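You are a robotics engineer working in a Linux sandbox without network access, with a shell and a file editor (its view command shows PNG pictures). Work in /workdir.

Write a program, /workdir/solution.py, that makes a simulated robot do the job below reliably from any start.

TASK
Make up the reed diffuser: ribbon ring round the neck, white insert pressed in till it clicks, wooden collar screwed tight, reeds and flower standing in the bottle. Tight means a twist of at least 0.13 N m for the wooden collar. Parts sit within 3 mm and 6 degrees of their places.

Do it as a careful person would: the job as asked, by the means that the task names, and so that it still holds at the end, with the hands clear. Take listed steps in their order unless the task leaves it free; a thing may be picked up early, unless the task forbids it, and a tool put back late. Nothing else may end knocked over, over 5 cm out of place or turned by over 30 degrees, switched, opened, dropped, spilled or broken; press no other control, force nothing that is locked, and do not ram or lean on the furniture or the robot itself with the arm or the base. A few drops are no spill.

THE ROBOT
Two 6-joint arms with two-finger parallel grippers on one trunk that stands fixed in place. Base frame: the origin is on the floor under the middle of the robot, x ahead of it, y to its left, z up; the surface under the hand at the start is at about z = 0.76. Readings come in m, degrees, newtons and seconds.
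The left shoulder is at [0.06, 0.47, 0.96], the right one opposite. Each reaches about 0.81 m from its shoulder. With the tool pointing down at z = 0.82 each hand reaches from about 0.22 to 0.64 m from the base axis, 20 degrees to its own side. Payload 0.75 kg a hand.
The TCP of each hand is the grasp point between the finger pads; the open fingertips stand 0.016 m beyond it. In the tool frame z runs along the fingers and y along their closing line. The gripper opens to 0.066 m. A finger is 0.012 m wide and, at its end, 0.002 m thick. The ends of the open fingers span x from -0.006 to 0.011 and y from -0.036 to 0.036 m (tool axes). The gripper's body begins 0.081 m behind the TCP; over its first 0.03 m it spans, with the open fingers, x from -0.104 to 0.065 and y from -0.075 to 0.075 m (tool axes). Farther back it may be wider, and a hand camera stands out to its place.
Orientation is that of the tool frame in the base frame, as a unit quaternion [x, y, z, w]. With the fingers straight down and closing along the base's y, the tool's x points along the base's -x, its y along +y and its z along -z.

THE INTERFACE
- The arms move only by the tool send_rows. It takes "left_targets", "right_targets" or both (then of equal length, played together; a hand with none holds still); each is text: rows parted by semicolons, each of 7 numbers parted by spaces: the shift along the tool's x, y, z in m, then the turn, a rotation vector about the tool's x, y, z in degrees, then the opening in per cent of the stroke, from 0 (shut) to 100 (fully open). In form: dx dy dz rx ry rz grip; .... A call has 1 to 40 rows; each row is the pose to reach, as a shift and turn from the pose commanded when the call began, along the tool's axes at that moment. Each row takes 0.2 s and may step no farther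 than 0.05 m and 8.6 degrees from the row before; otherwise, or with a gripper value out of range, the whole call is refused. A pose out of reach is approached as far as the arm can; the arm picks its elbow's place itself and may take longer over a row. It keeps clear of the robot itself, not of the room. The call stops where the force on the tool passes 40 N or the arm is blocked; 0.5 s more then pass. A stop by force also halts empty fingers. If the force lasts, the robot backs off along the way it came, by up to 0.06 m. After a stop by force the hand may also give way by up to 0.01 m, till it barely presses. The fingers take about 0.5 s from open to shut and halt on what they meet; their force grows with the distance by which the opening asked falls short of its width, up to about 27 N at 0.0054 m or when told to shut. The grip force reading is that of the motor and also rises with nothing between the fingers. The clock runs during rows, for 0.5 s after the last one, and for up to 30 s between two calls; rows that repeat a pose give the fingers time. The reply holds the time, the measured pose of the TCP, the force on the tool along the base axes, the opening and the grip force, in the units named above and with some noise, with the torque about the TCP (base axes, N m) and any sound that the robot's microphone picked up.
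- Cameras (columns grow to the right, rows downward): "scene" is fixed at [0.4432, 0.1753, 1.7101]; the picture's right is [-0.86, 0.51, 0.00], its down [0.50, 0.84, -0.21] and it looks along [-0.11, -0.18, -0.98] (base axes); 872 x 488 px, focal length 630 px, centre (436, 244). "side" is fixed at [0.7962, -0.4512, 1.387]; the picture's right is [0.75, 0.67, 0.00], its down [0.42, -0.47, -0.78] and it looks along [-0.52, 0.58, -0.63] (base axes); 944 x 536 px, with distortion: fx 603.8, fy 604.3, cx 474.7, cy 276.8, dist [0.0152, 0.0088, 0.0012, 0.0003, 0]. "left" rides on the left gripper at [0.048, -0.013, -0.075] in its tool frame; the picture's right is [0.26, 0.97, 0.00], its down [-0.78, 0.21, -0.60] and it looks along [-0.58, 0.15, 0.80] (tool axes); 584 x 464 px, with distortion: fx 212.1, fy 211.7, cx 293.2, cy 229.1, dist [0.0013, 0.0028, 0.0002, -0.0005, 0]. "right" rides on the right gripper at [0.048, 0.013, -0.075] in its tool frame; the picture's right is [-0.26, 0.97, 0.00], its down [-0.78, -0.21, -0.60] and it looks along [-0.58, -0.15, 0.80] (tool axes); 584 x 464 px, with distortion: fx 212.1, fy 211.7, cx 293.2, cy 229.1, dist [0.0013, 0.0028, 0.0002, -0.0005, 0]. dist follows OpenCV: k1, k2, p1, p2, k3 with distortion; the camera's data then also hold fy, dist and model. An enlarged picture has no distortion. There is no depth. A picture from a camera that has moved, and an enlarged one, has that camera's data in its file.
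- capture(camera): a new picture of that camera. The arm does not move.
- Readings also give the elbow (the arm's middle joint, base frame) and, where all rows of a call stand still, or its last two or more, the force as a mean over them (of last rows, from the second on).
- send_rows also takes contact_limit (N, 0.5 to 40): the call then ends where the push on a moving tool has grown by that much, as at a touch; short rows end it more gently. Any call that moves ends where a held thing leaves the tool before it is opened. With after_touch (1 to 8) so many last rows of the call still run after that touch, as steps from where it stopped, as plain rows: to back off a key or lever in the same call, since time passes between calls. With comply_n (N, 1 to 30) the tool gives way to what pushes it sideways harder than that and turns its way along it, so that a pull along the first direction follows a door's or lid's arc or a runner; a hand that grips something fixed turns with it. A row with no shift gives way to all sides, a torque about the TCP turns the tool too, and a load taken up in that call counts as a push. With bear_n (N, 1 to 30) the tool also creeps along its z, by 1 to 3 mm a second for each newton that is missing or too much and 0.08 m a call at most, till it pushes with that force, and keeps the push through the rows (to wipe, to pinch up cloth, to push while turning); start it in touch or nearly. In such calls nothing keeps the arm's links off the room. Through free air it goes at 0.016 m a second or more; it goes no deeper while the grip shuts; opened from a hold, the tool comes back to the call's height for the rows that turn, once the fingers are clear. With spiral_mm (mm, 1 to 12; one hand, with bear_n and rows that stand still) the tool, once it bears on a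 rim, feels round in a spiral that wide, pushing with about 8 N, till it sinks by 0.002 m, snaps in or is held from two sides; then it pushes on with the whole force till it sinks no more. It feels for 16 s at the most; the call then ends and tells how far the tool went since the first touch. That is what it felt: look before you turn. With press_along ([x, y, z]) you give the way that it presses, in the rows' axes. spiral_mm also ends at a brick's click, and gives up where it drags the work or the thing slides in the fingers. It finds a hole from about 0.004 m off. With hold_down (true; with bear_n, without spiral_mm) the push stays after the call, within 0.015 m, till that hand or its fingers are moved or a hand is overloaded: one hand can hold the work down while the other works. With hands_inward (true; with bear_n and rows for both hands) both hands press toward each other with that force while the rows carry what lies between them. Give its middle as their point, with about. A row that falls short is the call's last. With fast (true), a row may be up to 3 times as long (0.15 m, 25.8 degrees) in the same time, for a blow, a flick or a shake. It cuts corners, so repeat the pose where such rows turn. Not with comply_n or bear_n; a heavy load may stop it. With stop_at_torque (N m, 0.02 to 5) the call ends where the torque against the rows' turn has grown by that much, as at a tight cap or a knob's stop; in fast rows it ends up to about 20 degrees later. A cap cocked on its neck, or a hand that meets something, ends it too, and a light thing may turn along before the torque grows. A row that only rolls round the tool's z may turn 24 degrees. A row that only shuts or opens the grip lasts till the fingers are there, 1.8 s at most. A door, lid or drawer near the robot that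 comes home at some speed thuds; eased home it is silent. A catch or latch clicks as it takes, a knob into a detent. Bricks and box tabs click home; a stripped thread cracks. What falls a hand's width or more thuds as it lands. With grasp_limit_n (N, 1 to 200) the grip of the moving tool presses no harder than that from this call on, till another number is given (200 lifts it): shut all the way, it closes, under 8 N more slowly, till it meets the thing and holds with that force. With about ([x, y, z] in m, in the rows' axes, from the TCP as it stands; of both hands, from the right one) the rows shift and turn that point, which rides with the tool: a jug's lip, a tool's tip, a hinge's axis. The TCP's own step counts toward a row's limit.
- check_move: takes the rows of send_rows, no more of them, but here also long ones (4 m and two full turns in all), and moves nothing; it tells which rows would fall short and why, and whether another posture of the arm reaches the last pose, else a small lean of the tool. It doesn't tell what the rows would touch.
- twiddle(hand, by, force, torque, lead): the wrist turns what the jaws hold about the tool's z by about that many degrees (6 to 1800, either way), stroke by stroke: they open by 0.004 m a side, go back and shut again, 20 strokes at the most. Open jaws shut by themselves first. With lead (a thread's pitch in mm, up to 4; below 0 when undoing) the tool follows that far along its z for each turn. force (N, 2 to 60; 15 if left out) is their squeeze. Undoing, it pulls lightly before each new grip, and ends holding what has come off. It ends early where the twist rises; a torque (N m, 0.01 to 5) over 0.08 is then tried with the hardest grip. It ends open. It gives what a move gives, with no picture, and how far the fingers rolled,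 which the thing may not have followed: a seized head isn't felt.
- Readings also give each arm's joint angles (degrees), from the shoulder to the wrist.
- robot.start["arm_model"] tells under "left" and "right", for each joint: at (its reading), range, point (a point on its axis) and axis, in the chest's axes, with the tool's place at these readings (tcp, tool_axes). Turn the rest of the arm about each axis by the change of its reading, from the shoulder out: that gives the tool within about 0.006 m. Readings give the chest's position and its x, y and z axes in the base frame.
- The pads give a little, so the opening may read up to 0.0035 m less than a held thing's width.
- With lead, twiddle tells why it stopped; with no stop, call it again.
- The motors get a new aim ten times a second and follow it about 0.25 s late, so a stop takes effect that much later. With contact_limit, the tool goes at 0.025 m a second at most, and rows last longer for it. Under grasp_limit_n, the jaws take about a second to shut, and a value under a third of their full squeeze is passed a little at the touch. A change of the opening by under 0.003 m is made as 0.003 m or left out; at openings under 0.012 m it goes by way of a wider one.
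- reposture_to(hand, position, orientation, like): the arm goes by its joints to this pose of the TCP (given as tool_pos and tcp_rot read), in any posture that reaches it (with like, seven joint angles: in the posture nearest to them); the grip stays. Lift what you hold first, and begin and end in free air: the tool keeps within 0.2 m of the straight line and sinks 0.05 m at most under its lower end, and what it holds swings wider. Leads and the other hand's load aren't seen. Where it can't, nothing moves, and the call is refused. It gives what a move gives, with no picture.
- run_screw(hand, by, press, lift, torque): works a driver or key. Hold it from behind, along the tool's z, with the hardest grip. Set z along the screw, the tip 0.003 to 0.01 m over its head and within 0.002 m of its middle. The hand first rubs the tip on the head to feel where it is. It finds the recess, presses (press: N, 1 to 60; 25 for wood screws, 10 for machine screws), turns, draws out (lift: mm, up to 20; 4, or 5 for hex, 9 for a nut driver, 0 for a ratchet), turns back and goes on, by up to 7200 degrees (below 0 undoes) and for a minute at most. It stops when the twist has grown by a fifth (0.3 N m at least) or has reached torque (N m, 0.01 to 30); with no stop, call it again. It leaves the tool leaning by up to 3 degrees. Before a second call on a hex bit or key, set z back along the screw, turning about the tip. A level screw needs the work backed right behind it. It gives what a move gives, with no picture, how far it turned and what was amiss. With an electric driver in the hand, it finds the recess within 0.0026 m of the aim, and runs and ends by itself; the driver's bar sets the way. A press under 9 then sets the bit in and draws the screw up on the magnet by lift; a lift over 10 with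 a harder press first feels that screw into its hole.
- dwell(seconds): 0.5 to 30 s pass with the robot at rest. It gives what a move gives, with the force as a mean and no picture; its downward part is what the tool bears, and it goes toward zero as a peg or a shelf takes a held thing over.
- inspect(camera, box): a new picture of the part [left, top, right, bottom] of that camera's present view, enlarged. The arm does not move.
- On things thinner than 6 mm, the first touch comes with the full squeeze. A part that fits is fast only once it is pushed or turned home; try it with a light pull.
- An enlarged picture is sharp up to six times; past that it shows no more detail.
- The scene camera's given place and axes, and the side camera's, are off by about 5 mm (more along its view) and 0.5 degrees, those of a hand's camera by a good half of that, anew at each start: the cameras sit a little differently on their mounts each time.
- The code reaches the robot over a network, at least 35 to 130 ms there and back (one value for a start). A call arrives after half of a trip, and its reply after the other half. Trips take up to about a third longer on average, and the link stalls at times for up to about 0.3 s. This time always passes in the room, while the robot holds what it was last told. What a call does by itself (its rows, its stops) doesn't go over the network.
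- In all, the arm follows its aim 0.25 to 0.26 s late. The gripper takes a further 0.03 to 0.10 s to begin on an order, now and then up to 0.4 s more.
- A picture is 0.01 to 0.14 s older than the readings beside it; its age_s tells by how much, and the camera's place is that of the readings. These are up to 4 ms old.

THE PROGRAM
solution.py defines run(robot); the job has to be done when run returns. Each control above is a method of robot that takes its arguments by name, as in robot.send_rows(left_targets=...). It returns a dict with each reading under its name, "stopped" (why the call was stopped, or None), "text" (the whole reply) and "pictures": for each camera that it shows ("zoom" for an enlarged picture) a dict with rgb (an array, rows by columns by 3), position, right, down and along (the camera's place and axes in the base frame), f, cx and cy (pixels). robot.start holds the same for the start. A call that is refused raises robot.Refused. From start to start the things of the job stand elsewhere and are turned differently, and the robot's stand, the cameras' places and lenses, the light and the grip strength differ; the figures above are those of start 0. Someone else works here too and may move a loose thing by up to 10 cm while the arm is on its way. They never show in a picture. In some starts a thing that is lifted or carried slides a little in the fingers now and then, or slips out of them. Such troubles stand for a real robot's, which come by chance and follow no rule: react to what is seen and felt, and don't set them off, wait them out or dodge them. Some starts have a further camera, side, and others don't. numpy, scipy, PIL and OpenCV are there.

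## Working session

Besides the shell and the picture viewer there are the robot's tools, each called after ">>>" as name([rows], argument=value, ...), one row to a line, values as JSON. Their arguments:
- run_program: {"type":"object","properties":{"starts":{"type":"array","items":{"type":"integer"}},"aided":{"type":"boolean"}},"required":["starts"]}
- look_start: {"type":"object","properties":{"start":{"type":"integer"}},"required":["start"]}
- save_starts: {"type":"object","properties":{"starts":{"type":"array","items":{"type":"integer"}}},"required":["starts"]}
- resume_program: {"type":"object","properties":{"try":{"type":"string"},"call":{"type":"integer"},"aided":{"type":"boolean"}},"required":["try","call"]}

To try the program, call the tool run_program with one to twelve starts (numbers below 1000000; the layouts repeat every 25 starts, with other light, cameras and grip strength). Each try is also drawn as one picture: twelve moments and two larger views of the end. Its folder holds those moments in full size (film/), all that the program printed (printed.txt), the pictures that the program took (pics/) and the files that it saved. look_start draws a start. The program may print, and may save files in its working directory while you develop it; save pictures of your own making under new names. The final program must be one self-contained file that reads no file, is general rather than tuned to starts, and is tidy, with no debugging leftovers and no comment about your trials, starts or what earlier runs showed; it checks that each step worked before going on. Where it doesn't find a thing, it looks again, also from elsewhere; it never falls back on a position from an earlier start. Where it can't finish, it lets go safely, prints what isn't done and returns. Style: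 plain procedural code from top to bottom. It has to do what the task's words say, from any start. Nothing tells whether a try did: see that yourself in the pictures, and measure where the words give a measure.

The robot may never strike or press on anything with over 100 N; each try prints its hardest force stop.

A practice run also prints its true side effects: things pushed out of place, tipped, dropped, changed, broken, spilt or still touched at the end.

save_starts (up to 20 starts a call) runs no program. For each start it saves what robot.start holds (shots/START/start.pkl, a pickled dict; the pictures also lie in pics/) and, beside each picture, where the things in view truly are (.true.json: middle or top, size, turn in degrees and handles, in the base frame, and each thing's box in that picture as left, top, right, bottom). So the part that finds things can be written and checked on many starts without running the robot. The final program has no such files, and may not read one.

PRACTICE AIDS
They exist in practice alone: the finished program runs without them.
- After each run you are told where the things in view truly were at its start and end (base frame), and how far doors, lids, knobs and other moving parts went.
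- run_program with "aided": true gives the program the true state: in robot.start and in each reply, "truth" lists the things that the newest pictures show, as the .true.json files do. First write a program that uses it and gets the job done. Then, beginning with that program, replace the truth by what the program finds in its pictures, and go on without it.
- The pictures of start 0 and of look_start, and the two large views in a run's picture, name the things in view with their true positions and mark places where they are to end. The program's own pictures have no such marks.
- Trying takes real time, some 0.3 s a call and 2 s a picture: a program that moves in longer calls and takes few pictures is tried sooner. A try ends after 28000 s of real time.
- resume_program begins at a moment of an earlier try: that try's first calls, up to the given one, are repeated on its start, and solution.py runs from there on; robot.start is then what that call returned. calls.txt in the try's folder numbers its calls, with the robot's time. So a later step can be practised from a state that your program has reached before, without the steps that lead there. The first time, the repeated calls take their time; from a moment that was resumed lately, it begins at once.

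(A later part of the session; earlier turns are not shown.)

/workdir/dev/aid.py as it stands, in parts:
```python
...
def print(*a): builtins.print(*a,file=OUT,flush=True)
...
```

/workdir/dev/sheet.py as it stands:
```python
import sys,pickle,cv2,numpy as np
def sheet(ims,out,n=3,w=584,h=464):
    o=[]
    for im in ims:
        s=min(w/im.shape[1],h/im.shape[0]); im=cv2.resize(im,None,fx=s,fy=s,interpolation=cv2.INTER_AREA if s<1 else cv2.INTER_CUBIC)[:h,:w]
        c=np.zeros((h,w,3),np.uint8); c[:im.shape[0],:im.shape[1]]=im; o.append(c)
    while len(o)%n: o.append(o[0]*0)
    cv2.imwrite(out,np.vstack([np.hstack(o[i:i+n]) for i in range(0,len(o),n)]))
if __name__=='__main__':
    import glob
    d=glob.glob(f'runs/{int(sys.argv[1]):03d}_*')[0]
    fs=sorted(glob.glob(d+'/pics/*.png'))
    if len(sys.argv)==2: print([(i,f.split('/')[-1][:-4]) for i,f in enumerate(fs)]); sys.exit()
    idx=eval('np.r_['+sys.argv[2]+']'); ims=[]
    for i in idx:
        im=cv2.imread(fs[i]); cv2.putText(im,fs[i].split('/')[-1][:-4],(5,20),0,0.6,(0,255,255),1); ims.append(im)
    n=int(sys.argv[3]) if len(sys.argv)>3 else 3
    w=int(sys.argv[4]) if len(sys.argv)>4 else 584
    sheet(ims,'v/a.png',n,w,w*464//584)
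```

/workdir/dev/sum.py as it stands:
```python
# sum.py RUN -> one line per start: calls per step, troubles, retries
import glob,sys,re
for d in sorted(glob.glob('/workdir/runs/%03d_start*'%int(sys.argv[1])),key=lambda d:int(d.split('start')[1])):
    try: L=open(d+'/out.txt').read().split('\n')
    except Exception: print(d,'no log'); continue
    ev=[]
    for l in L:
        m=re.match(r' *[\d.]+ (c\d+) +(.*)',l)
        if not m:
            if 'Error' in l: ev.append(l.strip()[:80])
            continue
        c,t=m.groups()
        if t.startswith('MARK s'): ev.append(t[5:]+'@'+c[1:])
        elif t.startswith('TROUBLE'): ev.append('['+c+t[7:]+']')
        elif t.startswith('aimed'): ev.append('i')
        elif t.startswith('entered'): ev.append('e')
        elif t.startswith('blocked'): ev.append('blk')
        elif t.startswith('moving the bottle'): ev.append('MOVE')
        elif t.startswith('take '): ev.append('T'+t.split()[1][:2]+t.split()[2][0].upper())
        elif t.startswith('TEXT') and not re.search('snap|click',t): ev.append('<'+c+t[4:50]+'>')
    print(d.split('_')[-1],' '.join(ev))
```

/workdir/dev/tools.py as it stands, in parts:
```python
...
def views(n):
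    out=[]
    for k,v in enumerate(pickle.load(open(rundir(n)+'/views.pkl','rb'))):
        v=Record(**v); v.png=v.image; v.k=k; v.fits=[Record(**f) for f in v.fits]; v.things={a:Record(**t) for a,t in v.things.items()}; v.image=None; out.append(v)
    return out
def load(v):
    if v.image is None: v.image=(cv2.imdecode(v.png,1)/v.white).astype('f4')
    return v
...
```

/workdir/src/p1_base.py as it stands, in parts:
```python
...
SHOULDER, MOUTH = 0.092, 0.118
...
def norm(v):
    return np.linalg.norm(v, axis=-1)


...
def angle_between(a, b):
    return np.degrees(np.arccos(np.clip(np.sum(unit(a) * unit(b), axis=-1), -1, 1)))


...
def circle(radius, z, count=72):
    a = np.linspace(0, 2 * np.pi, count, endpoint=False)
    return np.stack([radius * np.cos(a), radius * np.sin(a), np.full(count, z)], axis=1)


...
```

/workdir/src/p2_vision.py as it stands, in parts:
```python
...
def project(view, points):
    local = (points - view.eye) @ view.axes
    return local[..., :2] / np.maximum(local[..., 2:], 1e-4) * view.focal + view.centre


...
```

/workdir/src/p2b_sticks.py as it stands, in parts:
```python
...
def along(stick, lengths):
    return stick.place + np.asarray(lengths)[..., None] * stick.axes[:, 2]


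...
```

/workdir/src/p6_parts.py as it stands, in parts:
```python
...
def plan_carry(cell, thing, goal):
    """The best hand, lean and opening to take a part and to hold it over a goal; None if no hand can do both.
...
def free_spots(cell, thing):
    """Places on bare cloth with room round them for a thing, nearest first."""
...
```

>>> run_program(starts=[42,44,50,51,54,57,58,63,64,66], aided=true)

```text
start 42: the program ran to its end; ended at 1544 s after 1415 calls; force stops 0; side effects: none; picture: runs/077_start42/film.png
truly, at the start (base frame, m): diffuser bottle middle [0.27, 0.05, 0.819], turned 137.0 degrees; ribbon ring middle [0.471, 0.111, 0.764], turned -15.0 degrees; reed middle [0.365, -0.04, 0.859], turned -104.0 degrees; reed middle [0.348, -0.113, 0.859], turned -104.0 degrees; reed middle [0.416, -0.052, 0.859], turned -104.0 degrees; wood flower middle [0.399, -0.288, 0.772], turned 70.0 degrees; neck insert middle [0.394, 0.038, 0.766], turned 73.0 degrees; wooden collar middle [0.447, 0.042, 0.772], turned -177.0 degrees; reed block middle [0.382, -0.082, 0.777], turned -104.0 degrees; 25 dollar hang tag middle [0.288, 0.237, 0.76], turned 177.0 degrees; 35 dollar hang tag middle [0.345, 0.237, 0.76], turned 180.0 degrees; 50 dollar hang tag middle [0.402, 0.237, 0.76], turned -177.0 degrees; fern gift bow middle [0.653, 0.141, 0.986], turned -88.0 degrees; fern gift bag front handle middle [0.671, 0.145, 1.003], turned -88.0 degrees; fern gift bag back handle middle [0.717, 0.15, 1.009], turned -90.0 degrees; bottle cap middle [0.694, 0.184, 0.914], turned -83.0 degrees
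truly, at the end (base frame, m): diffuser bottle middle [0.25, 0.054, 0.819], turned 100.0 degrees; ribbon ring middle [0.251, 0.051, 0.856], turned 5.0 degrees; reed middle [0.246, 0.054, 0.866], turned 163.0 degrees; reed middle [0.254, 0.052, 0.866], turned 159.0 degrees; reed middle [0.25, 0.058, 0.866], turned -39.0 degrees; wood flower middle [0.245, 0.051, 0.888], turned 43.0 degrees; neck insert middle [0.25, 0.054, 0.874], turned 163.0 degrees; wooden collar middle [0.25, 0.054, 0.875], turned 147.0 degrees; tape backing middle [0.574, -0.486, 0.76], its own corners [[0.61, -0.466, 0.76], [0.536, -0.47, 0.76], [0.538, -0.506, 0.76], [0.613, -0.502, 0.76]], 100% lying open; 35 dollar hang tag middle [0.345, 0.237, 0.76], turned 180.0 degrees; 25 dollar hang tag middle [0.288, 0.237, 0.76], turned 177.0 degrees; 50 dollar hang tag middle [0.402, 0.237, 0.76], turned -177.0 degrees
Trouble: the insert doesn't find the bore.
Trouble: the insert doesn't find the bore.
end 1544.4 1415

start 44: the program ran to its end; ended at 1083 s after 914 calls; force stops 0; side effects: none; picture: runs/077_start44/film.png
truly, at the start (base frame, m): diffuser bottle middle [0.519, -0.043, 0.819], turned -174.0 degrees; ribbon ring middle [0.336, -0.283, 0.764], turned 133.0 degrees; reed middle [0.402, -0.115, 0.859], turned -97.0 degrees; reed middle [0.393, -0.19, 0.859], turned -97.0 degrees; reed middle [0.453, -0.122, 0.859], turned -97.0 degrees; wood flower middle [0.506, -0.267, 0.771], turned 163.0 degrees; neck insert middle [0.527, 0.034, 0.766], turned -66.0 degrees; wooden collar middle [0.42, -0.003, 0.772], turned -127.0 degrees; reed block middle [0.423, -0.156, 0.777], turned -97.0 degrees; 25 dollar hang tag middle [0.338, 0.187, 0.76], turned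 177.0 degrees; 35 dollar hang tag middle [0.395, 0.187, 0.76], turned 180.0 degrees; 50 dollar hang tag middle [0.452, 0.187, 0.76], turned -177.0 degrees; fern gift bow middle [0.703, 0.091, 0.986], turned -88.0 degrees; fern gift bag front handle middle [0.721, 0.095, 1.003], turned -88.0 degrees; fern gift bag back handle middle [0.767, 0.1, 1.009], turned -90.0 degrees; packed bath pouf middle [0.696, 0.117, 0.815], turned -86.0 degrees
truly, at the end (base frame, m): diffuser bottle middle [0.461, 0.061, 0.819], turned -111.0 degrees; ribbon ring middle [0.463, 0.059, 0.856], turned 45.0 degrees; reed middle [0.463, 0.062, 0.866], turned -27.0 degrees; reed middle [0.456, 0.063, 0.866], turned -143.0 degrees; reed middle [0.46, 0.065, 0.866], turned 162.0 degrees; wood flower middle [0.467, 0.06, 0.888], turned -141.0 degrees; neck insert middle [0.461, 0.061, 0.874], turned 113.0 degrees; wooden collar middle [0.461, 0.061, 0.875], turned 165.0 degrees
Trouble: the flower isn't where it was.
end 1082.6 914

start 50: the program ran to its end; ended at 968 s after 757 calls; force stops 0; side effects: none; picture: runs/077_start50/film.png
truly, at the start (base frame, m): diffuser bottle middle [0.439, 0.083, 0.819], turned -46.0 degrees; ribbon ring middle [0.516, -0.139, 0.764], turned -17.0 degrees; reed middle [0.389, -0.047, 0.859], turned -90.0 degrees; reed middle [0.389, -0.123, 0.859], turned -90.0 degrees; reed middle [0.441, -0.047, 0.859], turned -90.0 degrees; wood flower middle [0.302, -0.114, 0.765], turned 39.0 degrees; neck insert middle [0.497, 0.21, 0.766], turned -7.0 degrees; wooden collar middle [0.338, 0.009, 0.772], turned 29.0 degrees; reed block middle [0.415, -0.085, 0.777], turned -90.0 degrees; 35 dollar hang tag middle [0.395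, 0.287, 0.76], turned 180.0 degrees; 25 dollar hang tag middle [0.338, 0.287, 0.76], turned 177.0 degrees; 50 dollar hang tag middle [0.452, 0.287, 0.76], turned -177.0 degrees; fern gift bow middle [0.703, 0.191, 0.986], turned -88.0 degrees; fern gift bag front handle middle [0.721, 0.195, 1.003], turned -88.0 degrees; fern gift bag back handle middle [0.767, 0.2, 1.009], turned -90.0 degrees; bottle cap middle [0.744, 0.234, 0.914], turned -83.0 degrees
truly, at the end (base frame, m): diffuser bottle middle [0.438, 0.084, 0.819], turned -47.0 degrees; ribbon ring middle [0.44, 0.081, 0.856], turned 24.0 degrees; reed middle [0.436, 0.087, 0.866], turned 164.0 degrees; reed middle [0.438, 0.079, 0.867], turned 136.0 degrees; reed middle [0.441, 0.085, 0.866], turned 176.0 degrees; wood flower middle [0.434, 0.087, 0.888], turned 156.0 degrees; neck insert middle [0.438, 0.084, 0.874], turned -39.0 degrees; wooden collar middle [0.438, 0.084, 0.875], turned -103.0 degrees; 25 dollar hang tag middle [0.338, 0.287, 0.76], turned 177.0 degrees; 35 dollar hang tag middle [0.395, 0.287, 0.76], turned 180.0 degrees; 50 dollar hang tag middle [0.452, 0.287, 0.76], turned -177.0 degrees
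Trouble: the right hand was stopped in row 24 (right hand): the held thing left the tool; the commanded pose is now the measured one.
end 967.7 757

start 51: the program ran to its end; ended at 935 s after 738 calls; force stops 0; side effects: none; picture: runs/077_start51/film.png
truly, at the start (base frame, m): diffuser bottle middle [0.372, -0.045, 0.819], turned 15.0 degrees; ribbon ring middle [0.529, -0.132, 0.764], turned 61.0 degrees; reed middle [0.447, 0.021, 0.859], turned -94.0 degrees; reed middle [0.442, -0.054, 0.859], turned -94.0 degrees; reed middle [0.499, 0.017, 0.859], turned -94.0 degrees; wood flower middle [0.514, 0.122, 0.771], turned 81.0 degrees; neck insert middle [0.408, -0.12, 0.766], turned 84.0 degrees; wooden collar middle [0.395, 0.261, 0.772], turned 155.0 degrees; reed block middle [0.471, -0.018, 0.777], turned -94.0 degrees; 25 dollar hang tag middle [0.384, 0.31, 0.76], turned 174.0 degrees; 35 dollar hang tag middle [0.445, 0.337, 0.76], turned 180.0 degrees; 50 dollar hang tag middle [0.503, 0.337, 0.76], turned -177.0 degrees; fern gift bow middle [0.753, 0.241, 0.986], turned -88.0 degrees
truly, at the end (base frame, m): diffuser bottle middle [0.37, -0.044, 0.819], turned 13.0 degrees; ribbon ring middle [0.372, -0.045, 0.856], turned 72.0 degrees; reed middle [0.374, -0.044, 0.866], turned -179.0 degrees; reed middle [0.37, -0.04, 0.866], turned -24.0 degrees; reed middle [0.37, -0.044, 0.867], turned -53.0 degrees; wood flower middle [0.369, -0.048, 0.889], turned 165.0 degrees; neck insert middle [0.37, -0.044, 0.874], turned 38.0 degrees; wooden collar middle [0.37, -0.044, 0.875], turned 130.0 degrees; 25 dollar hang tag middle [0.385, 0.31, 0.76], turned 174.0 degrees; 35 dollar hang tag middle [0.445, 0.337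, 0.76], turned 180.0 degrees; 50 dollar hang tag middle [0.503, 0.337, 0.76], turned -177.0 degrees
Trouble: the ring isn't where it was.
Trouble: the flower isn't where it was.
end 934.9 738

start 54: the program ran to its end; ended at 1054 s after 824 calls; force stops 0; side effects: none; picture: runs/077_start54/film.png
truly, at the start (base frame, m): diffuser bottle middle [0.489, 0.086, 0.819], turned -109.0 degrees; ribbon ring middle [0.327, 0.234, 0.764], turned 123.0 degrees; reed middle [0.443, -0.045, 0.859], turned -70.0 degrees; reed middle [0.468, -0.116, 0.859], turned -70.0 degrees; reed middle [0.492, -0.028, 0.859], turned -70.0 degrees; wood flower middle [0.346, 0.141, 0.771], turned -101.0 degrees; neck insert middle [0.348, -0.01, 0.766], turned -133.0 degrees; wooden collar middle [0.359, -0.124, 0.772], turned 9.0 degrees; fern gift bow middle [0.653, 0.241, 0.986], turned -88.0 degrees; 25 dollar hang tag middle [0.288, 0.337, 0.76], turned 177.0 degrees; 35 dollar hang tag middle [0.345, 0.337, 0.76], turned 180.0 degrees; 50 dollar hang tag middle [0.402, 0.337, 0.76], turned -177.0 degrees; fern gift bag front handle middle [0.671, 0.245, 1.003], turned -88.0 degrees; fern gift bag back handle middle [0.717, 0.25, 1.009], turned -90.0 degrees; reed block middle [0.48, -0.072, 0.777], turned -70.0 degrees; packed bath pouf middle [0.646, 0.267, 0.815], turned -86.0 degrees
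truly, at the end (base frame, m): diffuser bottle middle [0.502, 0.071, 0.819], turned -92.0 degrees; ribbon ring middle [0.5, 0.074, 0.856], turned -159.0 degrees; reed middle [0.5, 0.071, 0.866], turned 48.0 degrees; reed middle [0.502, 0.075, 0.867], turned -167.0 degrees; reed middle [0.505, 0.072, 0.866], turned -86.0 degrees; wood flower middle [0.508, 0.069, 0.888], turned 38.0 degrees; neck insert middle [0.502, 0.071, 0.874], turned -97.0 degrees; wooden collar middle [0.502, 0.071, 0.875], turned 6.0 degrees; 35 dollar hang tag middle [0.345, 0.337, 0.76], turned 180.0 degrees; 25 dollar hang tag middle [0.288, 0.337, 0.76], turned 177.0 degrees; 50 dollar hang tag middle [0.402, 0.337, 0.76], turned -177.0 degrees; fern gift bow middle [0.653, 0.241, 0.986], turned -88.0 degrees; fern gift bag front handle middle [0.671, 0.245, 1.003], turned -88.0 degrees; tape backing middle [0.574, -0.386, 0.76], its own corners [[0.61, -0.366, 0.76], [0.536, -0.37, 0.76], [0.538, -0.406, 0.76], [0.613, -0.402, 0.76]], 100% lying open
Trouble: the bottle isn't where it was.
Trouble: the flower has slipped in the fingers.
end 1053.7 824

start 57: the program ran to its end; ended at 948 s after 784 calls; force stops 0; side effects: none; picture: runs/077_start57/film.png
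truly, at the start (base frame, m): diffuser bottle middle [0.44, -0.081, 0.819], turned -111.0 degrees; ribbon ring middle [0.294, 0.225, 0.765], turned 154.0 degrees; reed middle [0.285, -0.007, 0.859], turned -103.0 degrees; reed middle [0.268, -0.08, 0.859], turned -103.0 degrees; reed middle [0.336, -0.019, 0.859], turned -103.0 degrees; wood flower middle [0.51, -0.207, 0.771], turned -88.0 degrees; neck insert middle [0.274, 0.059, 0.766], turned 124.0 degrees; wooden collar middle [0.381, 0.054, 0.772], turned 3.0 degrees; reed block middle [0.302, -0.05, 0.777], turned -103.0 degrees; fern gift bow middle [0.603, 0.191, 0.986], turned -88.0 degrees; 25 dollar hang tag middle [0.238, 0.287, 0.76], turned 177.0 degrees; 35 dollar hang tag middle [0.295, 0.287, 0.76], turned 180.0 degrees; 50 dollar hang tag middle [0.353, 0.287, 0.76], turned -177.0 degrees; fern gift bag front handle middle [0.621, 0.195, 1.003], turned -88.0 degrees; tape roll middle [0.611, -0.33, 0.769], turned -90.0 degrees; tape backing middle [0.524, -0.436, 0.76], its own corners [[0.56, -0.416, 0.76], [0.486, -0.42, 0.76], [0.488, -0.456, 0.76], [0.563, -0.452, 0.76]], 100% lying open
truly, at the end (base frame, m): diffuser bottle middle [0.437, -0.083, 0.819], turned -109.0 degrees; ribbon ring middle [0.441, -0.082, 0.856], turned 110.0 degrees; reed middle [0.439, -0.079, 0.866], turned -15.0 degrees; reed middle [0.44, -0.086, 0.866], turned -75.0 degrees; reed middle [0.442, -0.082, 0.866], turned -49.0 degrees; wood flower middle [0.432, -0.082, 0.89], turned 64.0 degrees; neck insert middle [0.437, -0.083, 0.874], turned 111.0 degrees; wooden collar middle [0.437, -0.083, 0.875], turned 20.0 degrees; tape backing middle [0.524, -0.436, 0.76], its own corners [[0.56, -0.416, 0.76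], [0.486, -0.42, 0.76], [0.488, -0.456, 0.76], [0.563, -0.452, 0.76]], 100% lying open; 50 dollar hang tag middle [0.353, 0.287, 0.76], turned -177.0 degrees; 35 dollar hang tag middle [0.295, 0.287, 0.76], turned 180.0 degrees; 25 dollar hang tag middle [0.238, 0.287, 0.76], turned 177.0 degrees; fern gift bow middle [0.603, 0.191, 0.986], turned -88.0 degrees; fern gift bag front handle middle [0.621, 0.195, 1.003], turned -88.0 degrees
Trouble: the ring isn't where it was.
end 947.5 784

start 58: the program ran to its end; ended at 1382 s after 1116 calls; force stops 0; side effects: none; picture: runs/077_start58/film.png
truly, at the start (base frame, m): diffuser bottle middle [0.285, 0.021, 0.819], turned -60.0 degrees; ribbon ring middle [0.331, 0.162, 0.764], turned 166.0 degrees; reed middle [0.297, -0.051, 0.859], turned -90.0 degrees; reed middle [0.298, -0.127, 0.859], turned -90.0 degrees; reed middle [0.349, -0.051, 0.859], turned -90.0 degrees; wood flower middle [0.298, -0.178, 0.772], turned -135.0 degrees; neck insert middle [0.429, -0.13, 0.766], turned 127.0 degrees; wooden collar middle [0.425, 0.057, 0.772], turned -139.0 degrees; reed block middle [0.323, -0.089, 0.777], turned -90.0 degrees; fern gift bow middle [0.603, 0.191, 0.986], turned -88.0 degrees; 35 dollar hang tag middle [0.295, 0.287, 0.76], turned 180.0 degrees; 25 dollar hang tag middle [0.238, 0.287, 0.76], turned 177.0 degrees; 50 dollar hang tag middle [0.353, 0.287, 0.76], turned -177.0 degrees; fern gift bag front handle middle [0.621, 0.195, 1.003], turned -88.0 degrees; clear cap middle [0.65, 0.159, 0.934], turned -86.0 degrees; fern gift bag back handle middle [0.667, 0.2, 1.009], turned -90.0 degrees
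truly, at the end (base frame, m): diffuser bottle middle [0.286, 0.032, 0.819], turned -103.0 degrees; ribbon ring middle [0.285, 0.035, 0.856], turned -142.0 degrees; reed middle [0.291, 0.032, 0.866], turned -11.0 degrees; reed middle [0.282, 0.033, 0.866], turned -171.0 degrees; reed middle [0.287, 0.03, 0.866], turned -58.0 degrees; wood flower middle [0.288, 0.034, 0.89], turned -123.0 degrees; neck insert middle [0.286, 0.032, 0.874], turned 127.0 degrees; wooden collar middle [0.286, 0.032, 0.875], turned 177.0 degrees; tape backing middle [0.524, -0.436, 0.76], its own corners [[0.56, -0.416, 0.76], [0.486, -0.42, 0.76], [0.488, -0.456, 0.76], [0.563, -0.452, 0.76]], 100% lying open; 35 dollar hang tag middle [0.295, 0.287, 0.76], turned 180.0 degrees; 50 dollar hang tag middle [0.353, 0.287, 0.76], turned -177.0 degrees; 25 dollar hang tag middle [0.238, 0.287, 0.76], turned 177.0 degrees; fern gift bow middle [0.603, 0.191, 0.986], turned -88.0 degrees; fern gift bag front handle middle [0.621, 0.195, 1.003], turned -88.0 degrees
Trouble: the insert doesn't sit right on the bottle.
Trouble: the hand doesn't get down to the collar.
Trouble: the reed has slipped in the fingers.
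Trouble: the reed has slipped in the fingers.
end 1382.1 1116

start 63: the program ran to its end; ended at 940 s after 757 calls; force stops 0; side effects: none; picture: runs/077_start63/film.png
truly, at the start (base frame, m): diffuser bottle middle [0.358, 0.054, 0.819], turned -58.0 degrees; ribbon ring middle [0.392, -0.039, 0.764], turned -72.0 degrees; reed middle [0.301, -0.107, 0.859], turned -92.0 degrees; reed middle [0.299, -0.182, 0.859], turned -92.0 degrees; reed middle [0.353, -0.109, 0.859], turned -92.0 degrees; wood flower middle [0.226, -0.176, 0.771], turned 12.0 degrees; neck insert middle [0.41, -0.108, 0.766], turned -151.0 degrees; wooden collar middle [0.256, 0.082, 0.772], turned -116.0 degrees; reed block middle [0.326, -0.146, 0.777], turned -92.0 degrees; fern gift bow middle [0.603, 0.141, 0.986], turned -88.0 degrees; fern gift bag front handle middle [0.621, 0.145, 1.003], turned -88.0 degrees; 50 dollar hang tag middle [0.353, 0.237, 0.76], turned -177.0 degrees; 35 dollar hang tag middle [0.295, 0.237, 0.76], turned 180.0 degrees; clear cap middle [0.65, 0.109, 0.934], turned -86.0 degrees; 25 dollar hang tag middle [0.238, 0.237, 0.76], turned 177.0 degrees; fern gift bag back handle middle [0.667, 0.15, 1.009], turned -90.0 degrees
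truly, at the end (base frame, m): diffuser bottle middle [0.357, 0.054, 0.819], turned -59.0 degrees; ribbon ring middle [0.358, 0.057, 0.856], turned 167.0 degrees; reed middle [0.359, 0.051, 0.866], turned -114.0 degrees; reed middle [0.352, 0.056, 0.866], turned -65.0 degrees; reed middle [0.357, 0.057, 0.866], turned -133.0 degrees; wood flower middle [0.353, 0.054, 0.889], turned -129.0 degrees; neck insert middle [0.357, 0.054, 0.874], turned 132.0 degrees; wooden collar middle [0.357, 0.054, 0.875], turned -24.0 degrees; tape backing middle [0.524, -0.486, 0.76], its own corners [[0.56, -0.466, 0.76], [0.486, -0.47, 0.76], [0.488, -0.506, 0.76], [0.563, -0.502, 0.76]], 100% lying open; 50 dollar hang tag middle [0.353, 0.237, 0.76], turned -177.0 degrees; 35 dollar hang tag middle [0.295, 0.237, 0.76], turned 180.0 degrees; 25 dollar hang tag middle [0.238, 0.237, 0.76], turned 177.0 degrees
end 940.3 757

start 64: the program ran to its end; ended at 1044 s after 829 calls; force stops 0; side effects: none; picture: runs/077_start64/film.png
truly, at the start (base frame, m): diffuser bottle middle [0.464, 0.028, 0.819], turned -179.0 degrees; ribbon ring middle [0.473, 0.099, 0.764], turned -121.0 degrees; reed middle [0.36, -0.126, 0.859], turned -93.0 degrees; reed middle [0.356, -0.201, 0.859], turned -93.0 degrees; reed middle [0.412, -0.129, 0.859], turned -93.0 degrees; wood flower middle [0.332, -0.033, 0.771], turned -42.0 degrees; neck insert middle [0.402, 0.109, 0.766], turned 106.0 degrees; wooden collar middle [0.488, -0.085, 0.772], turned 90.0 degrees; reed block middle [0.384, -0.165, 0.777], turned -93.0 degrees; 25 dollar hang tag middle [0.288, 0.237, 0.76], turned 177.0 degrees; 35 dollar hang tag middle [0.345, 0.237, 0.76], turned 180.0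 degrees; 50 dollar hang tag middle [0.402, 0.237, 0.76], turned -177.0 degrees; fern gift bow middle [0.653, 0.141, 0.986], turned -88.0 degrees; fern gift bag front handle middle [0.671, 0.145, 1.003], turned -88.0 degrees; clear cap middle [0.7, 0.109, 0.934], turned -85.0 degrees; fern gift bag back handle middle [0.717, 0.15, 1.009], turned -90.0 degrees
truly, at the end (base frame, m): diffuser bottle middle [0.419, -0.025, 0.819], turned 180.0 degrees; ribbon ring middle [0.416, -0.024, 0.856], turned -111.0 degrees; reed middle [0.416, -0.021, 0.866], turned -128.0 degrees; reed middle [0.421, -0.021, 0.866], turned -147.0 degrees; reed middle [0.423, -0.026, 0.867], turned -117.0 degrees; wood flower middle [0.413, -0.021, 0.888], turned -173.0 degrees; neck insert middle [0.419, -0.025, 0.874], turned 97.0 degrees; wooden collar middle [0.419, -0.025, 0.875], turned -45.0 degrees; 35 dollar hang tag middle [0.345, 0.237, 0.76], turned 180.0 degrees; 25 dollar hang tag middle [0.288, 0.237, 0.76], turned 177.0 degrees; tape backing middle [0.574, -0.486, 0.76], its own corners [[0.61, -0.466, 0.76], [0.536, -0.47, 0.76], [0.538, -0.506, 0.76], [0.613, -0.502, 0.76]], 100% lying open; 50 dollar hang tag middle [0.402, 0.237, 0.76], turned -177.0 degrees
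Trouble: the bottle isn't where it was.
Trouble: the bottle isn't where it was.
end 1043.5 829

start 66: the program ran to its end; ended at 287 s after 225 calls; force stops 0; side effects: none; picture: runs/077_start66/film.png
truly, at the start (base frame, m): diffuser bottle middle [0.321, 0.096, 0.819], turned -15.0 degrees; ribbon ring middle [0.317, 0.227, 0.764], turned 169.0 degrees; reed middle [0.369, 0.013, 0.859], turned -101.0 degrees; reed middle [0.355, -0.06, 0.859], turned -101.0 degrees; reed middle [0.42, 0.003, 0.859], turned -101.0 degrees; wood flower middle [0.446, 0.123, 0.771], turned -153.0 degrees; neck insert middle [0.474, -0.073, 0.766], turned 73.0 degrees; wooden collar middle [0.499, 0.125, 0.772], turned -143.0 degrees; reed block middle [0.387, -0.029, 0.777], turned -101.0 degrees; 25 dollar hang tag middle [0.338, 0.387, 0.76], turned 177.0 degrees; 35 dollar hang tag middle [0.395, 0.387, 0.76], turned 180.0 degrees; 50 dollar hang tag middle [0.453, 0.387, 0.76], turned -177.0 degrees; fern gift bow middle [0.703, 0.291, 0.986], turned -88.0 degrees; fern gift bag front handle middle [0.721, 0.295, 1.003], turned -88.0 degrees; fern gift bag back handle middle [0.767, 0.3, 1.009], turned -90.0 degrees; clear cap middle [0.75, 0.259, 0.934], turned -86.0 degrees
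truly, at the end (base frame, m): diffuser bottle middle [0.329, 0.12, 0.819], turned -1.0 degrees; ribbon ring middle [0.332, 0.118, 0.856], turned 62.0 degrees; reed middle [0.369, 0.013, 0.859], turned -101.0 degrees; reed middle [0.355, -0.06, 0.859], turned -101.0 degrees; reed middle [0.42, 0.003, 0.859], turned -101.0 degrees; wood flower middle [0.446, 0.123, 0.772], turned -153.0 degrees; neck insert middle [0.474, -0.073, 0.766], turned 73.0 degrees; wooden collar middle [0.499, 0.125, 0.772], turned -143.0 degrees; 25 dollar hang tag middle [0.338, 0.387, 0.76], turned 177.0 degrees; 35 dollar hang tag middle [0.395, 0.387, 0.76], turned 180.0 degrees; 50 dollar hang tag middle [0.453, 0.387, 0.76], turned -177.0 degrees; fern gift bow middle [0.703, 0.291, 0.986], turned -88.0 degrees
Trouble: no hand can bring the insert to the bottle.
Trouble: no hand can bring the insert to the bottle.
Trouble: no hand can bring the insert to the bottle.
Trouble: no hand can bring the insert to the bottle.
Trouble: no hand can bring the insert to the bottle.
Trouble: no hand can bring the insert to the bottle.
Trouble: no hand can bring the insert to the bottle.
Trouble: no hand can bring the insert to the bottle.
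Trouble: no hand can bring the insert to the bottle.
Trouble: no hand can bring the insert to the bottle.
FAILED the insert
end 286.6 225
```

```bash
cd /workdir; python dev/sum.py 77 | cut -c1-700; ls runs/077_start66/ | head -30; grep -v "line_up\|travel" runs/077_start66/out.txt | cut -c1-150 | sed -n 1,60p
```

```text
start42 s1@50 s2@50 TriL e e s3@99 TinL i i i i i i [c431 the insert doesn't find the bore] i i i i i i [c759 the insert doesn't find the bore] TinL i s4@852 s5@878 s6@878 TcoL e s7@927 s8@1082 T3L T1R T2R s9@1330 TflR s10@1411
start44 s1@50 MOVE TboL s2@79 TriR TriL e s3@157 TinL TinL i i i i s4@354 s5@377 s6@377 TcoL e s7@417 s8@572 T1R T2R T3R s9@818 TflR [c821 the flower isn't where it was] TflR s10@910
start50 s1@50 s2@50 TriR <c72 right heard: thud | stopped in row 24 (right > [c72 the right hand was stopped in row 24 (right hand): the held thing left the tool; the commanded pose is now the measured one] TriL e s3@133 TinL i s4@197 s5@221 s6@221 TcoL e s7@267 s8@424 T1R T2R T3R s9@669 TflR s10@753
start51 s1@50 s2@50 TriR [c54 the ring isn't where it was] TriR e e s3@113 TinR i s4@181 s5@204 s6@204 TcoL e s7@251 s8@397 T3L T1R T2R s9@643 TflL [c646 the flower isn't where it was] TflL s10@734
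start54 s1@50 s2@50 TriL e s3@92 TinL i s4@157 s5@181 s6@181 TcoR TcoL e e s7@271 s8@426 T1R blk T3R T2R s9@692 TflL [c708 the bottle isn't where it was] [c721 the flower has slipped in the fingers] TflL s10@820
start57 s1@50 s2@50 TriL [c58 the ring isn't where it was] TriL TriR e e s3@143 TinR i s4@215 s5@234 s6@234 TcoL TcoR e s7@310 s8@456 T2L T3L T1L s9@701 TflR s10@780
start58 s1@50 s2@50 TriL e e s3@99 TinR i i [c221 the insert doesn't sit right on the bottle] i i i s4@452 s5@475 s6@475 TcoL e s7@517 [c545 the hand doesn't get down to the collar] s8@701 T3L T2L [c843 the reed has slipped in the fingers] [c858 the reed has slipped in the fingers] T1R TreL s9@1030 TflR s10@1112
start63 s1@50 s2@50 TriR e s3@102 TinR i i s4@200 s5@226 s6@226 TcoL e s7@276 s8@427 T3L T1R T2R s9@672 TflR s10@753
start64 s1@50 MOVE TboL s2@87 TriL e e s3@135 TinL i i s4@237 [c242 the bottle isn't where it was] s5@277 s6@277 TcoR e e [c323 the bottle isn't where it was] s7@351 s8@504 T1R T2R T3R s9@744 TflR s10@825
start66 s1@50 MOVE TboL s2@79 TriL e e s3@130 [c132 no hand can bring the insert to the bottle] [c142 no hand can bring the insert to the bottle] [c152 no hand can bring the insert to the bottle] [c162 no hand can bring the insert to the bottle] [c172 no hand can bring the insert to the bottle] [c182 no hand can bring the insert to the bottle] [c192 no hand can bring the insert to the bottle] [c202 no hand can bring the insert to the bottle] [c212 no hand can bring the insert to the bottle] [c222 no hand can bring the insert to the bottle]
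calls.txt
cell_s1_50.pkl
cell_s2_79.pkl
cell_s3_130.pkl
cell_t10_223.pkl
cell_t1_133.pkl
cell_t2_143.pkl
cell_t3_153.pkl
cell_t4_163.pkl
cell_t5_173.pkl
cell_t6_183.pkl
cell_t7_193.pkl
cell_t8_203.pkl
cell_t9_213.pkl
film
film.png
out.txt
pics
printed.txt
solution.py
views.pkl
   0.0 c0 STEP finding the things
   9.0 c9    survey ring [0.319  0.2238 0.76  ] 
   9.0 c10    survey insert [ 0.4754 -0.0724  0.76  ] 
   9.0 c11    survey collar [0.5012 0.1252 0.76  ] 
   9.0 c12    survey bottle [0.3229 0.0968 0.76  ] 
   9.0 c13    survey block [ 0.3891 -0.0282  0.76  ] [1, 2, 3]
  21.4 c15    fingertips left [-3.2  2.2 -0.3] 92
  21.4 c15    calib n 8 res [0.4 0.9 1.2] err [[0.3, 2.4], [-0.1, 2.2], [0.7, 2.5], [-0.2, 2.6]]
  25.4 c17    fingertips left [-3.2  2.2 -0.4] 93
  25.4 c17    calib n 12 res [0.5 1.2 1.8] err [[1.9, 3.6], [1.7, 2.9], [2.5, 3.4], [1.1, 3.0]]
  29.8 c19    fingertips left [-3.2  2.2 -0.4] 96
  29.8 c19    calib n 15 res [0.4 1.  1.9] err [[2.0, 5.2], [1.7, 4.6], [2.7, 5.1], [1.1, 4.8]]
  33.9 c21    fingertips left [-3.2  2.2 -0.4] 96
  33.9 c21    calib n 19 res [0.5 0.9 2. ] err [[-0.6, 2.5], [-0.1, 1.9], [0.4, 2.6], [-1.1, 2.2]]
  40.5 c23    fingertips left [-3.2  2.2 -0.4] 96
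  40.5 c23    calib n 22 res [0.5 0.9 2.1] err [[-2.3, 1.5], [-1.8, 1.5], [-1.5, 2.0], [-2.8, 1.6]]
  44.5 c25    fingertips left [-3.2  2.2 -0.4] 96
  44.5 c25    calib n 26 res [0.6 1.  2.1] err [[-2.7, 1.1], [-2.3, 1.4], [-2.2, 1.8], [-3.2, 1.4]]
  47.7 c27    fingertips left [-3.2  2.2 -0.4] 96
  47.7 c27    calib n 29 res [0.6 1.1 2.2] err [[-2.7, 1.2], [-2.9, 2.2], [-2.7, 1.9], [-3.3, 1.6]]
  60.5 c30    fingertips right [-1.1 -1.8  0.2] 46
  60.5 c30    calib n 32 res [0.7 1.1 2.2] err [[-1.5, 2.2], [-0.7, 3.7], [-1.2, 3.5], [-1.4, 2.6]]
  64.7 c32    fingertips right [-0.4 -2.1 -1.4] 74
  64.7 c32    calib n 35 res [0.7 1.1 2.2] err [[-3.1, 1.0], [-3.3, 1.7], [-3.1, 1.4], [-3.5, 1.2]]
  73.0 c34    fingertips right [-0.5 -2.1 -1.3] 96
  73.0 c34    calib n 39 res [0.7 1.3 3.3] err [[-3.0, 1.2], [-3.5, 2.0], [-3.3, 1.7], [-3.7, 1.5]]
  78.8 c36    fingertips right [-0.5 -2.  -1.3] 96
  78.8 c36    calib n 42 res [0.7 1.3 3.3] err [[-3.8, 0.7], [-4.8, 1.2], [-4.2, 0.7], [-4.7, 0.8]]
  83.7 c38    fingertips right [-0.4 -2.1 -1.3] 96
  83.7 c38    calib n 44 res [0.7 1.3 3.3] err [[-3.5, 1.0], [-4.3, 1.3], [-3.7, 1.0], [-4.5, 1.0]]
  88.3 c40    fingertips right [-0.4 -2.1 -1.3] 96
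  88.3 c40    calib n 48 res [0.7 1.2 3.3] err [[-3.7, 0.8], [-4.7, 1.1], [-4.0, 0.7], [-4.7, 0.6]]
  92.6 c42    fingertips right [-0.4 -2.1 -1.3] 96
  92.6 c42    calib n 51 res [0.7 1.2 3.2] err [[-3.7, 1.0], [-4.7, 1.1], [-4.1, 0.8], [-4.8, 0.7]]
  98.7 c45    survey bottle [0.3168 0.0974 0.76  ] 
  98.7 c46    survey ring [0.3125 0.2249 0.76  ] 
  98.7 c47    survey insert [ 0.4693 -0.072   0.76  ] 
  98.7 c48    survey collar [0.495  0.1259 0.76  ] 
  98.7 c49    survey block [ 0.3829 -0.0278  0.76  ] [1, 2, 3]
  98.7 c50    survey flower [0.4926 0.0211 0.7621] 
  98.7 c50 MARK s1
  98.7 c50 STEP making room round the bottle
  98.7 c50 place 0.16
  98.7 c51    moving the bottle [0.01  0.022 0.   ]
  98.7 c51 take bottle left [55. 25. 89.  2. 65. -6.] 0 1.99
 115.7 c54    seen bottle [0.3 0.5] 0.83
 121.8 c60    seen bottle [-0.1  0. ] 0.84
 126.6 c65    at grasp [-1.1042  0.9652  0.0068] -1.4
 128.1 c66    opening 0.0255
 141.1 c79    seen bottle [-0.9  1.8] 0.84
 141.1 c79    TRUE bottle [0.329 0.12  0.76 ] yaw -1.0 tilt 0
 141.1 c79 MARK s2
 141.1 c79 STEP the ring
 141.1 c79 take ring left [ 43.  22. 120.   2.  38. 103.] 0 1.8
 147.3 c82    seen ring [-0.6 -0.9] 0.92
 150.2 c86    seen ring [ 0.  -0.2] 0.95
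 155.0 c91    at grasp [-0.1998  0.7854 -0.4981] 0.6
 157.4 c92    opening 0.0383
 158.9 c94    swung ring 0.89 [ 0.2  1.2 -2. ] [-6.2  6.4]
 163.6 c96    seen bottle [-0.3 -0.1] 0.84
```

```bash
cd /workdir && cat src/p8_collar.py | head -95
```

```text
# ---------------------------------------------------------------- the collar

HOLD_POINT, SCREW_HEIGHT = 0.005 * Z, 0.126
# Side grasps on the bottle's body, with the camera on top: the tool's lean, and the height of the grasp.
HOLDS = [(70, 0.081), (65, 0.070), (60, 0.058), (55, 0.046)]


def hold_plans(cell, arm, place):
    """The ways in which an arm can hold a bottle that stands at a place, best first.

    The hand comes down short of the bottle and goes in from the side, so that no finger lands on the ring's bow.
    """
    lean, height, bearing = np.array([grasp + (bearing,) for grasp in HOLDS for bearing in np.arange(0, 360, 6)]).T
    axes, hand, short = tool_axes(bearing, lean, 180), hand_beads(STROKE), 0.01 * Z - 0.04 * turn(2, bearing)[..., 0]
    joints, before = [joints_for(arm, place + height[:, None] * Z + shift - axes @ HOLD_POINT, axes) for shift in (0, short)]
    avoid = obstacles(cell, arm, bottle_parts(cell), other=False)
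    bottle = placed(np.vstack([SHAPES["bottle"], beads(line(0.1 * Z, 0.122 * Z, 3), 0.021)]), place, np.eye(3))
    merit = np.minimum(np.minimum(range_left(joints), range_left(before)) / 6, 1)
    for postures in [joints] + [before + rise * RAISE for rise in (0, 3, 6, 9)]:
        able = merit > 0
        room, own = [clearance(arm, postures[able], hand, shape, table=False) for shape in (avoid, bottle)]
        merit[able] = np.min([merit[able], (room - 0.004) / 0.016, (own - 0.001) / 0.004], axis=0)
    return [Record(arm=arm, axes=axes[k], height=height[k], joints=joints[k], before=before[k], short=short[k], merit=merit[k])
            for k in np.argsort(0.1 * np.nan_to_num(awkwardness(joints)) - merit) if merit[k] > 0]


def plan_screwing(cell, place):
    """How one hand can turn the collar of a bottle at a place while the other holds it; None if they can't."""
    hand, best = hand_beads(0.049), None
    for arm in cell.arms:
        axes = tool_axes(BEARINGS, 0)
        joints, merit = merits(cell, arm, 0 * Z, place + SCREW_HEIGHT * Z, axes, hand, bottle_parts(cell))
        order = np.argsort(joints[:, 5] * arm.mirror[5])
        joints, merit, axes = joints[order], merit[order], axes[order]
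        for holder in hold_plans(cell, other_arm(cell, arm), place)[:24] if merit.max() > 0 else ():
            centres, radii = arm_beads(holder.arm, holder.joints[None], hand_beads(0.047))
            gaps = clearance(arm, joints - 0.4 * RAISE, hand, np.c_[centres[0], radii], table=False)
            both = np.minimum(merit, (gaps - 0.001) / 0.006)
            for steps in (4, 6, 8):
                windows = np.lib.stride_tricks.sliding_window_view(both, steps + 1).min(axis=1)
                k = np.argmax(windows)
                score = min(windows[k], holder.merit)
                if score > 0 and (best is None or score + 0.02 * steps > best.score):
                    best = Record(arm=arm, holder=holder, joints=joints[k], axes=axes[k], stroke=15 * steps, score=score + 0.02 * steps)
    return best


def low_way_is_clear(cell, carry, place):
    """Whether the bottle can be carried straight to a place, just above the table."""
    shift = place - cell.things["bottle"].place
    way = placed(SHAPES["bottle"], cell.things["bottle"].place + 0.03 * Z, np.eye(3))[None] + line(0 * shift, shift, 12)[3:, None] @ np.eye(3, 4)
    way, avoid = way.reshape(-1, 1, 4), obstacles(cell, carry.arm, bottle_parts(cell), other=False)
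    return np.min(norm(way[..., :3] - avoid[:, :3]) - way[..., 3] - avoid[:, 3]) > 0.012


def move_bottle(cell, least, distance=0.0):
    """Carry the bottle by its neck to a place that suits the screwing better than least. Gives whether there is one."""
    bottle, options = cell.things["bottle"], []
    for place in free_spots(cell, bottle):
        there = norm(place - bottle.place) > distance and plan_screwing(cell, place)
        carry = there and there.score > least and plan_carry(cell, bottle, place)
        if carry and low_way_is_clear(cell, carry, place):
            options.append((min(there.score, 0.9) + min(carry.score, 1.5) - 2 * norm(place - bottle.place), len(options), carry, place))
            if len(options) >= 8:
                break
    if options:
        _, _, carry, place = max(options)
        dbg("   moving the bottle", np.round(place - bottle.place, 3))  #DBG
        take(cell, "bottle", carry)
        set_down(cell, carry.arm, place)
        dbg_true("bottle")  #DBG
    return bool(options)


def place_bottle(cell):
    """Move the bottle if it stands where one hand can't hold it while the other turns the collar."""
    here = plan_screwing(cell, cell.things["bottle"].place)
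    dbg("place", here and round(here.score, 2))  #DBG
    if here is None and not move_bottle(cell, 0):
        raise RuntimeError("there is no place to hold the bottle")
    if here and here.score < 0.5:
        move_bottle(cell, here.score + 0.15)


def hold_bottle(cell, holder):
    """Take hold of the bottle's body from the side."""
    arm, bottle = holder.arm, cell.things["bottle"]
    set_grip(cell, arm, STROKE)
    go_over(cell, arm, holder.before, 0.14 - holder.height)
    found = cell.things["collar"]
    view = look(cell, arm, along(found, 0.012), 0.05)
    for reach in (0.008, 0.002):
        found = refit(cell, view, found, reach=reach, slack=(0.006,) * 3, lean=1.0)
```

```bash
cd /workdir && cat > v/t15.py <<'E'
exec(open('/workdir/dev/tools.py').read())
cell=pickle.load(open('/workdir/runs/077_start66/cell_s3_130.pkl','rb'))
V=[v for v in views('077_start66') if v.cam=='scene' and v.call in (131,132,133)]; v=load(V[0]); print(v.call)
def look(cell,*a): return v
thing=cell.things['insert']; goal=along(cell.things['bottle'],MOUTH)
print({k:np.round(t.place,3) for k,t in cell.things.items()})
spots=free_spots(cell,thing); print(len(spots))
shoulders = [min((arm.shoulder for arm in cell.arms), key=lambda shoulder: norm(shoulder - end)) for end in (thing.place, goal)]
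S=spots[np.argsort(np.maximum(norm(spots - shoulders[0]), norm(spots - shoulders[1])))]
im=np.clip(v.image[:,:,::-1]*190,0,255).astype('u1').copy()
for k,place in enumerate(S[:60]):
    onward = plan_carry(cell, Record(name='insert', place=place, axes=thing.axes), goal)
    first=plan_carry(cell, thing, place)
    print(k,np.round(place[:2],3),onward and (onward.arm.side,round(onward.score,2)),first and (first.arm.side,round(first.score,2),round(angle_between(first.axes[:,2],-Z)))) if k%3==0 else 0
for p in project(v,spots): cv2.circle(im,tuple(np.round(p).astype(int)),2,(0,0,255),-1)
cv2.imwrite('/workdir/v/a.png',im)
E
python v/t15.py
```

```text
132
{'bag': array([0.741, 0.306, 0.76 ]), 'insert': array([ 0.469, -0.072,  0.76 ]), 'collar': array([0.495, 0.126, 0.76 ]), 'block': array([ 0.383, -0.028,  0.76 ]), 1: array([ 0.35 , -0.06 ,  0.764]), 2: array([0.416, 0.004, 0.764]), 3: array([0.365, 0.015, 0.764]), 'flower': array([0.493, 0.021, 0.762]), 'bottle': array([0.325, 0.121, 0.76 ]), 'ring': array([0.325, 0.121, 0.852])}
234
0 [0.405 0.08 ] ('left', np.float64(1.26)) None
3 [ 0.346 -0.134] None ('right', np.float64(1.69), 0)
6 [0.541 0.002] None ('right', np.float64(1.71), 30)
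9 [ 0.327 -0.154] None ('right', np.float64(1.98), 0)
12 [ 0.385 -0.134] None ('right', np.float64(1.94), 0)
15 [0.541 0.022] None ('right', np.float64(1.63), 40)
18 [ 0.366 -0.154] None ('right', np.float64(1.98), 0)
21 [ 0.541 -0.037] None ('right', np.float64(1.78), 20)
24 [0.541 0.041] None ('right', np.float64(1.2), 50)
27 [ 0.385 -0.154] None ('right', np.float64(1.98), 0)
30 [ 0.463 -0.115] None ('right', np.float64(1.98), 0)
33 [ 0.58  -0.017] None ('right', np.float64(1.65), 40)
36 [ 0.327 -0.193] None ('right', np.float64(1.98), 0)
39 [0.58  0.022] None ('right', np.float64(1.29), 40)
42 [0.6   0.002] None ('right', np.float64(1.19), 40)
45 [ 0.385 -0.173] None ('right', np.float64(1.98), 0)
48 [ 0.424 -0.154] None ('right', np.float64(1.98), 0)
51 [ 0.463 -0.134] None ('right', np.float64(1.98), 0)
54 [0.58  0.041] None ('right', np.float64(0.8), 50)
57 [ 0.405 -0.173] None ('right', np.float64(1.98), 0)
```

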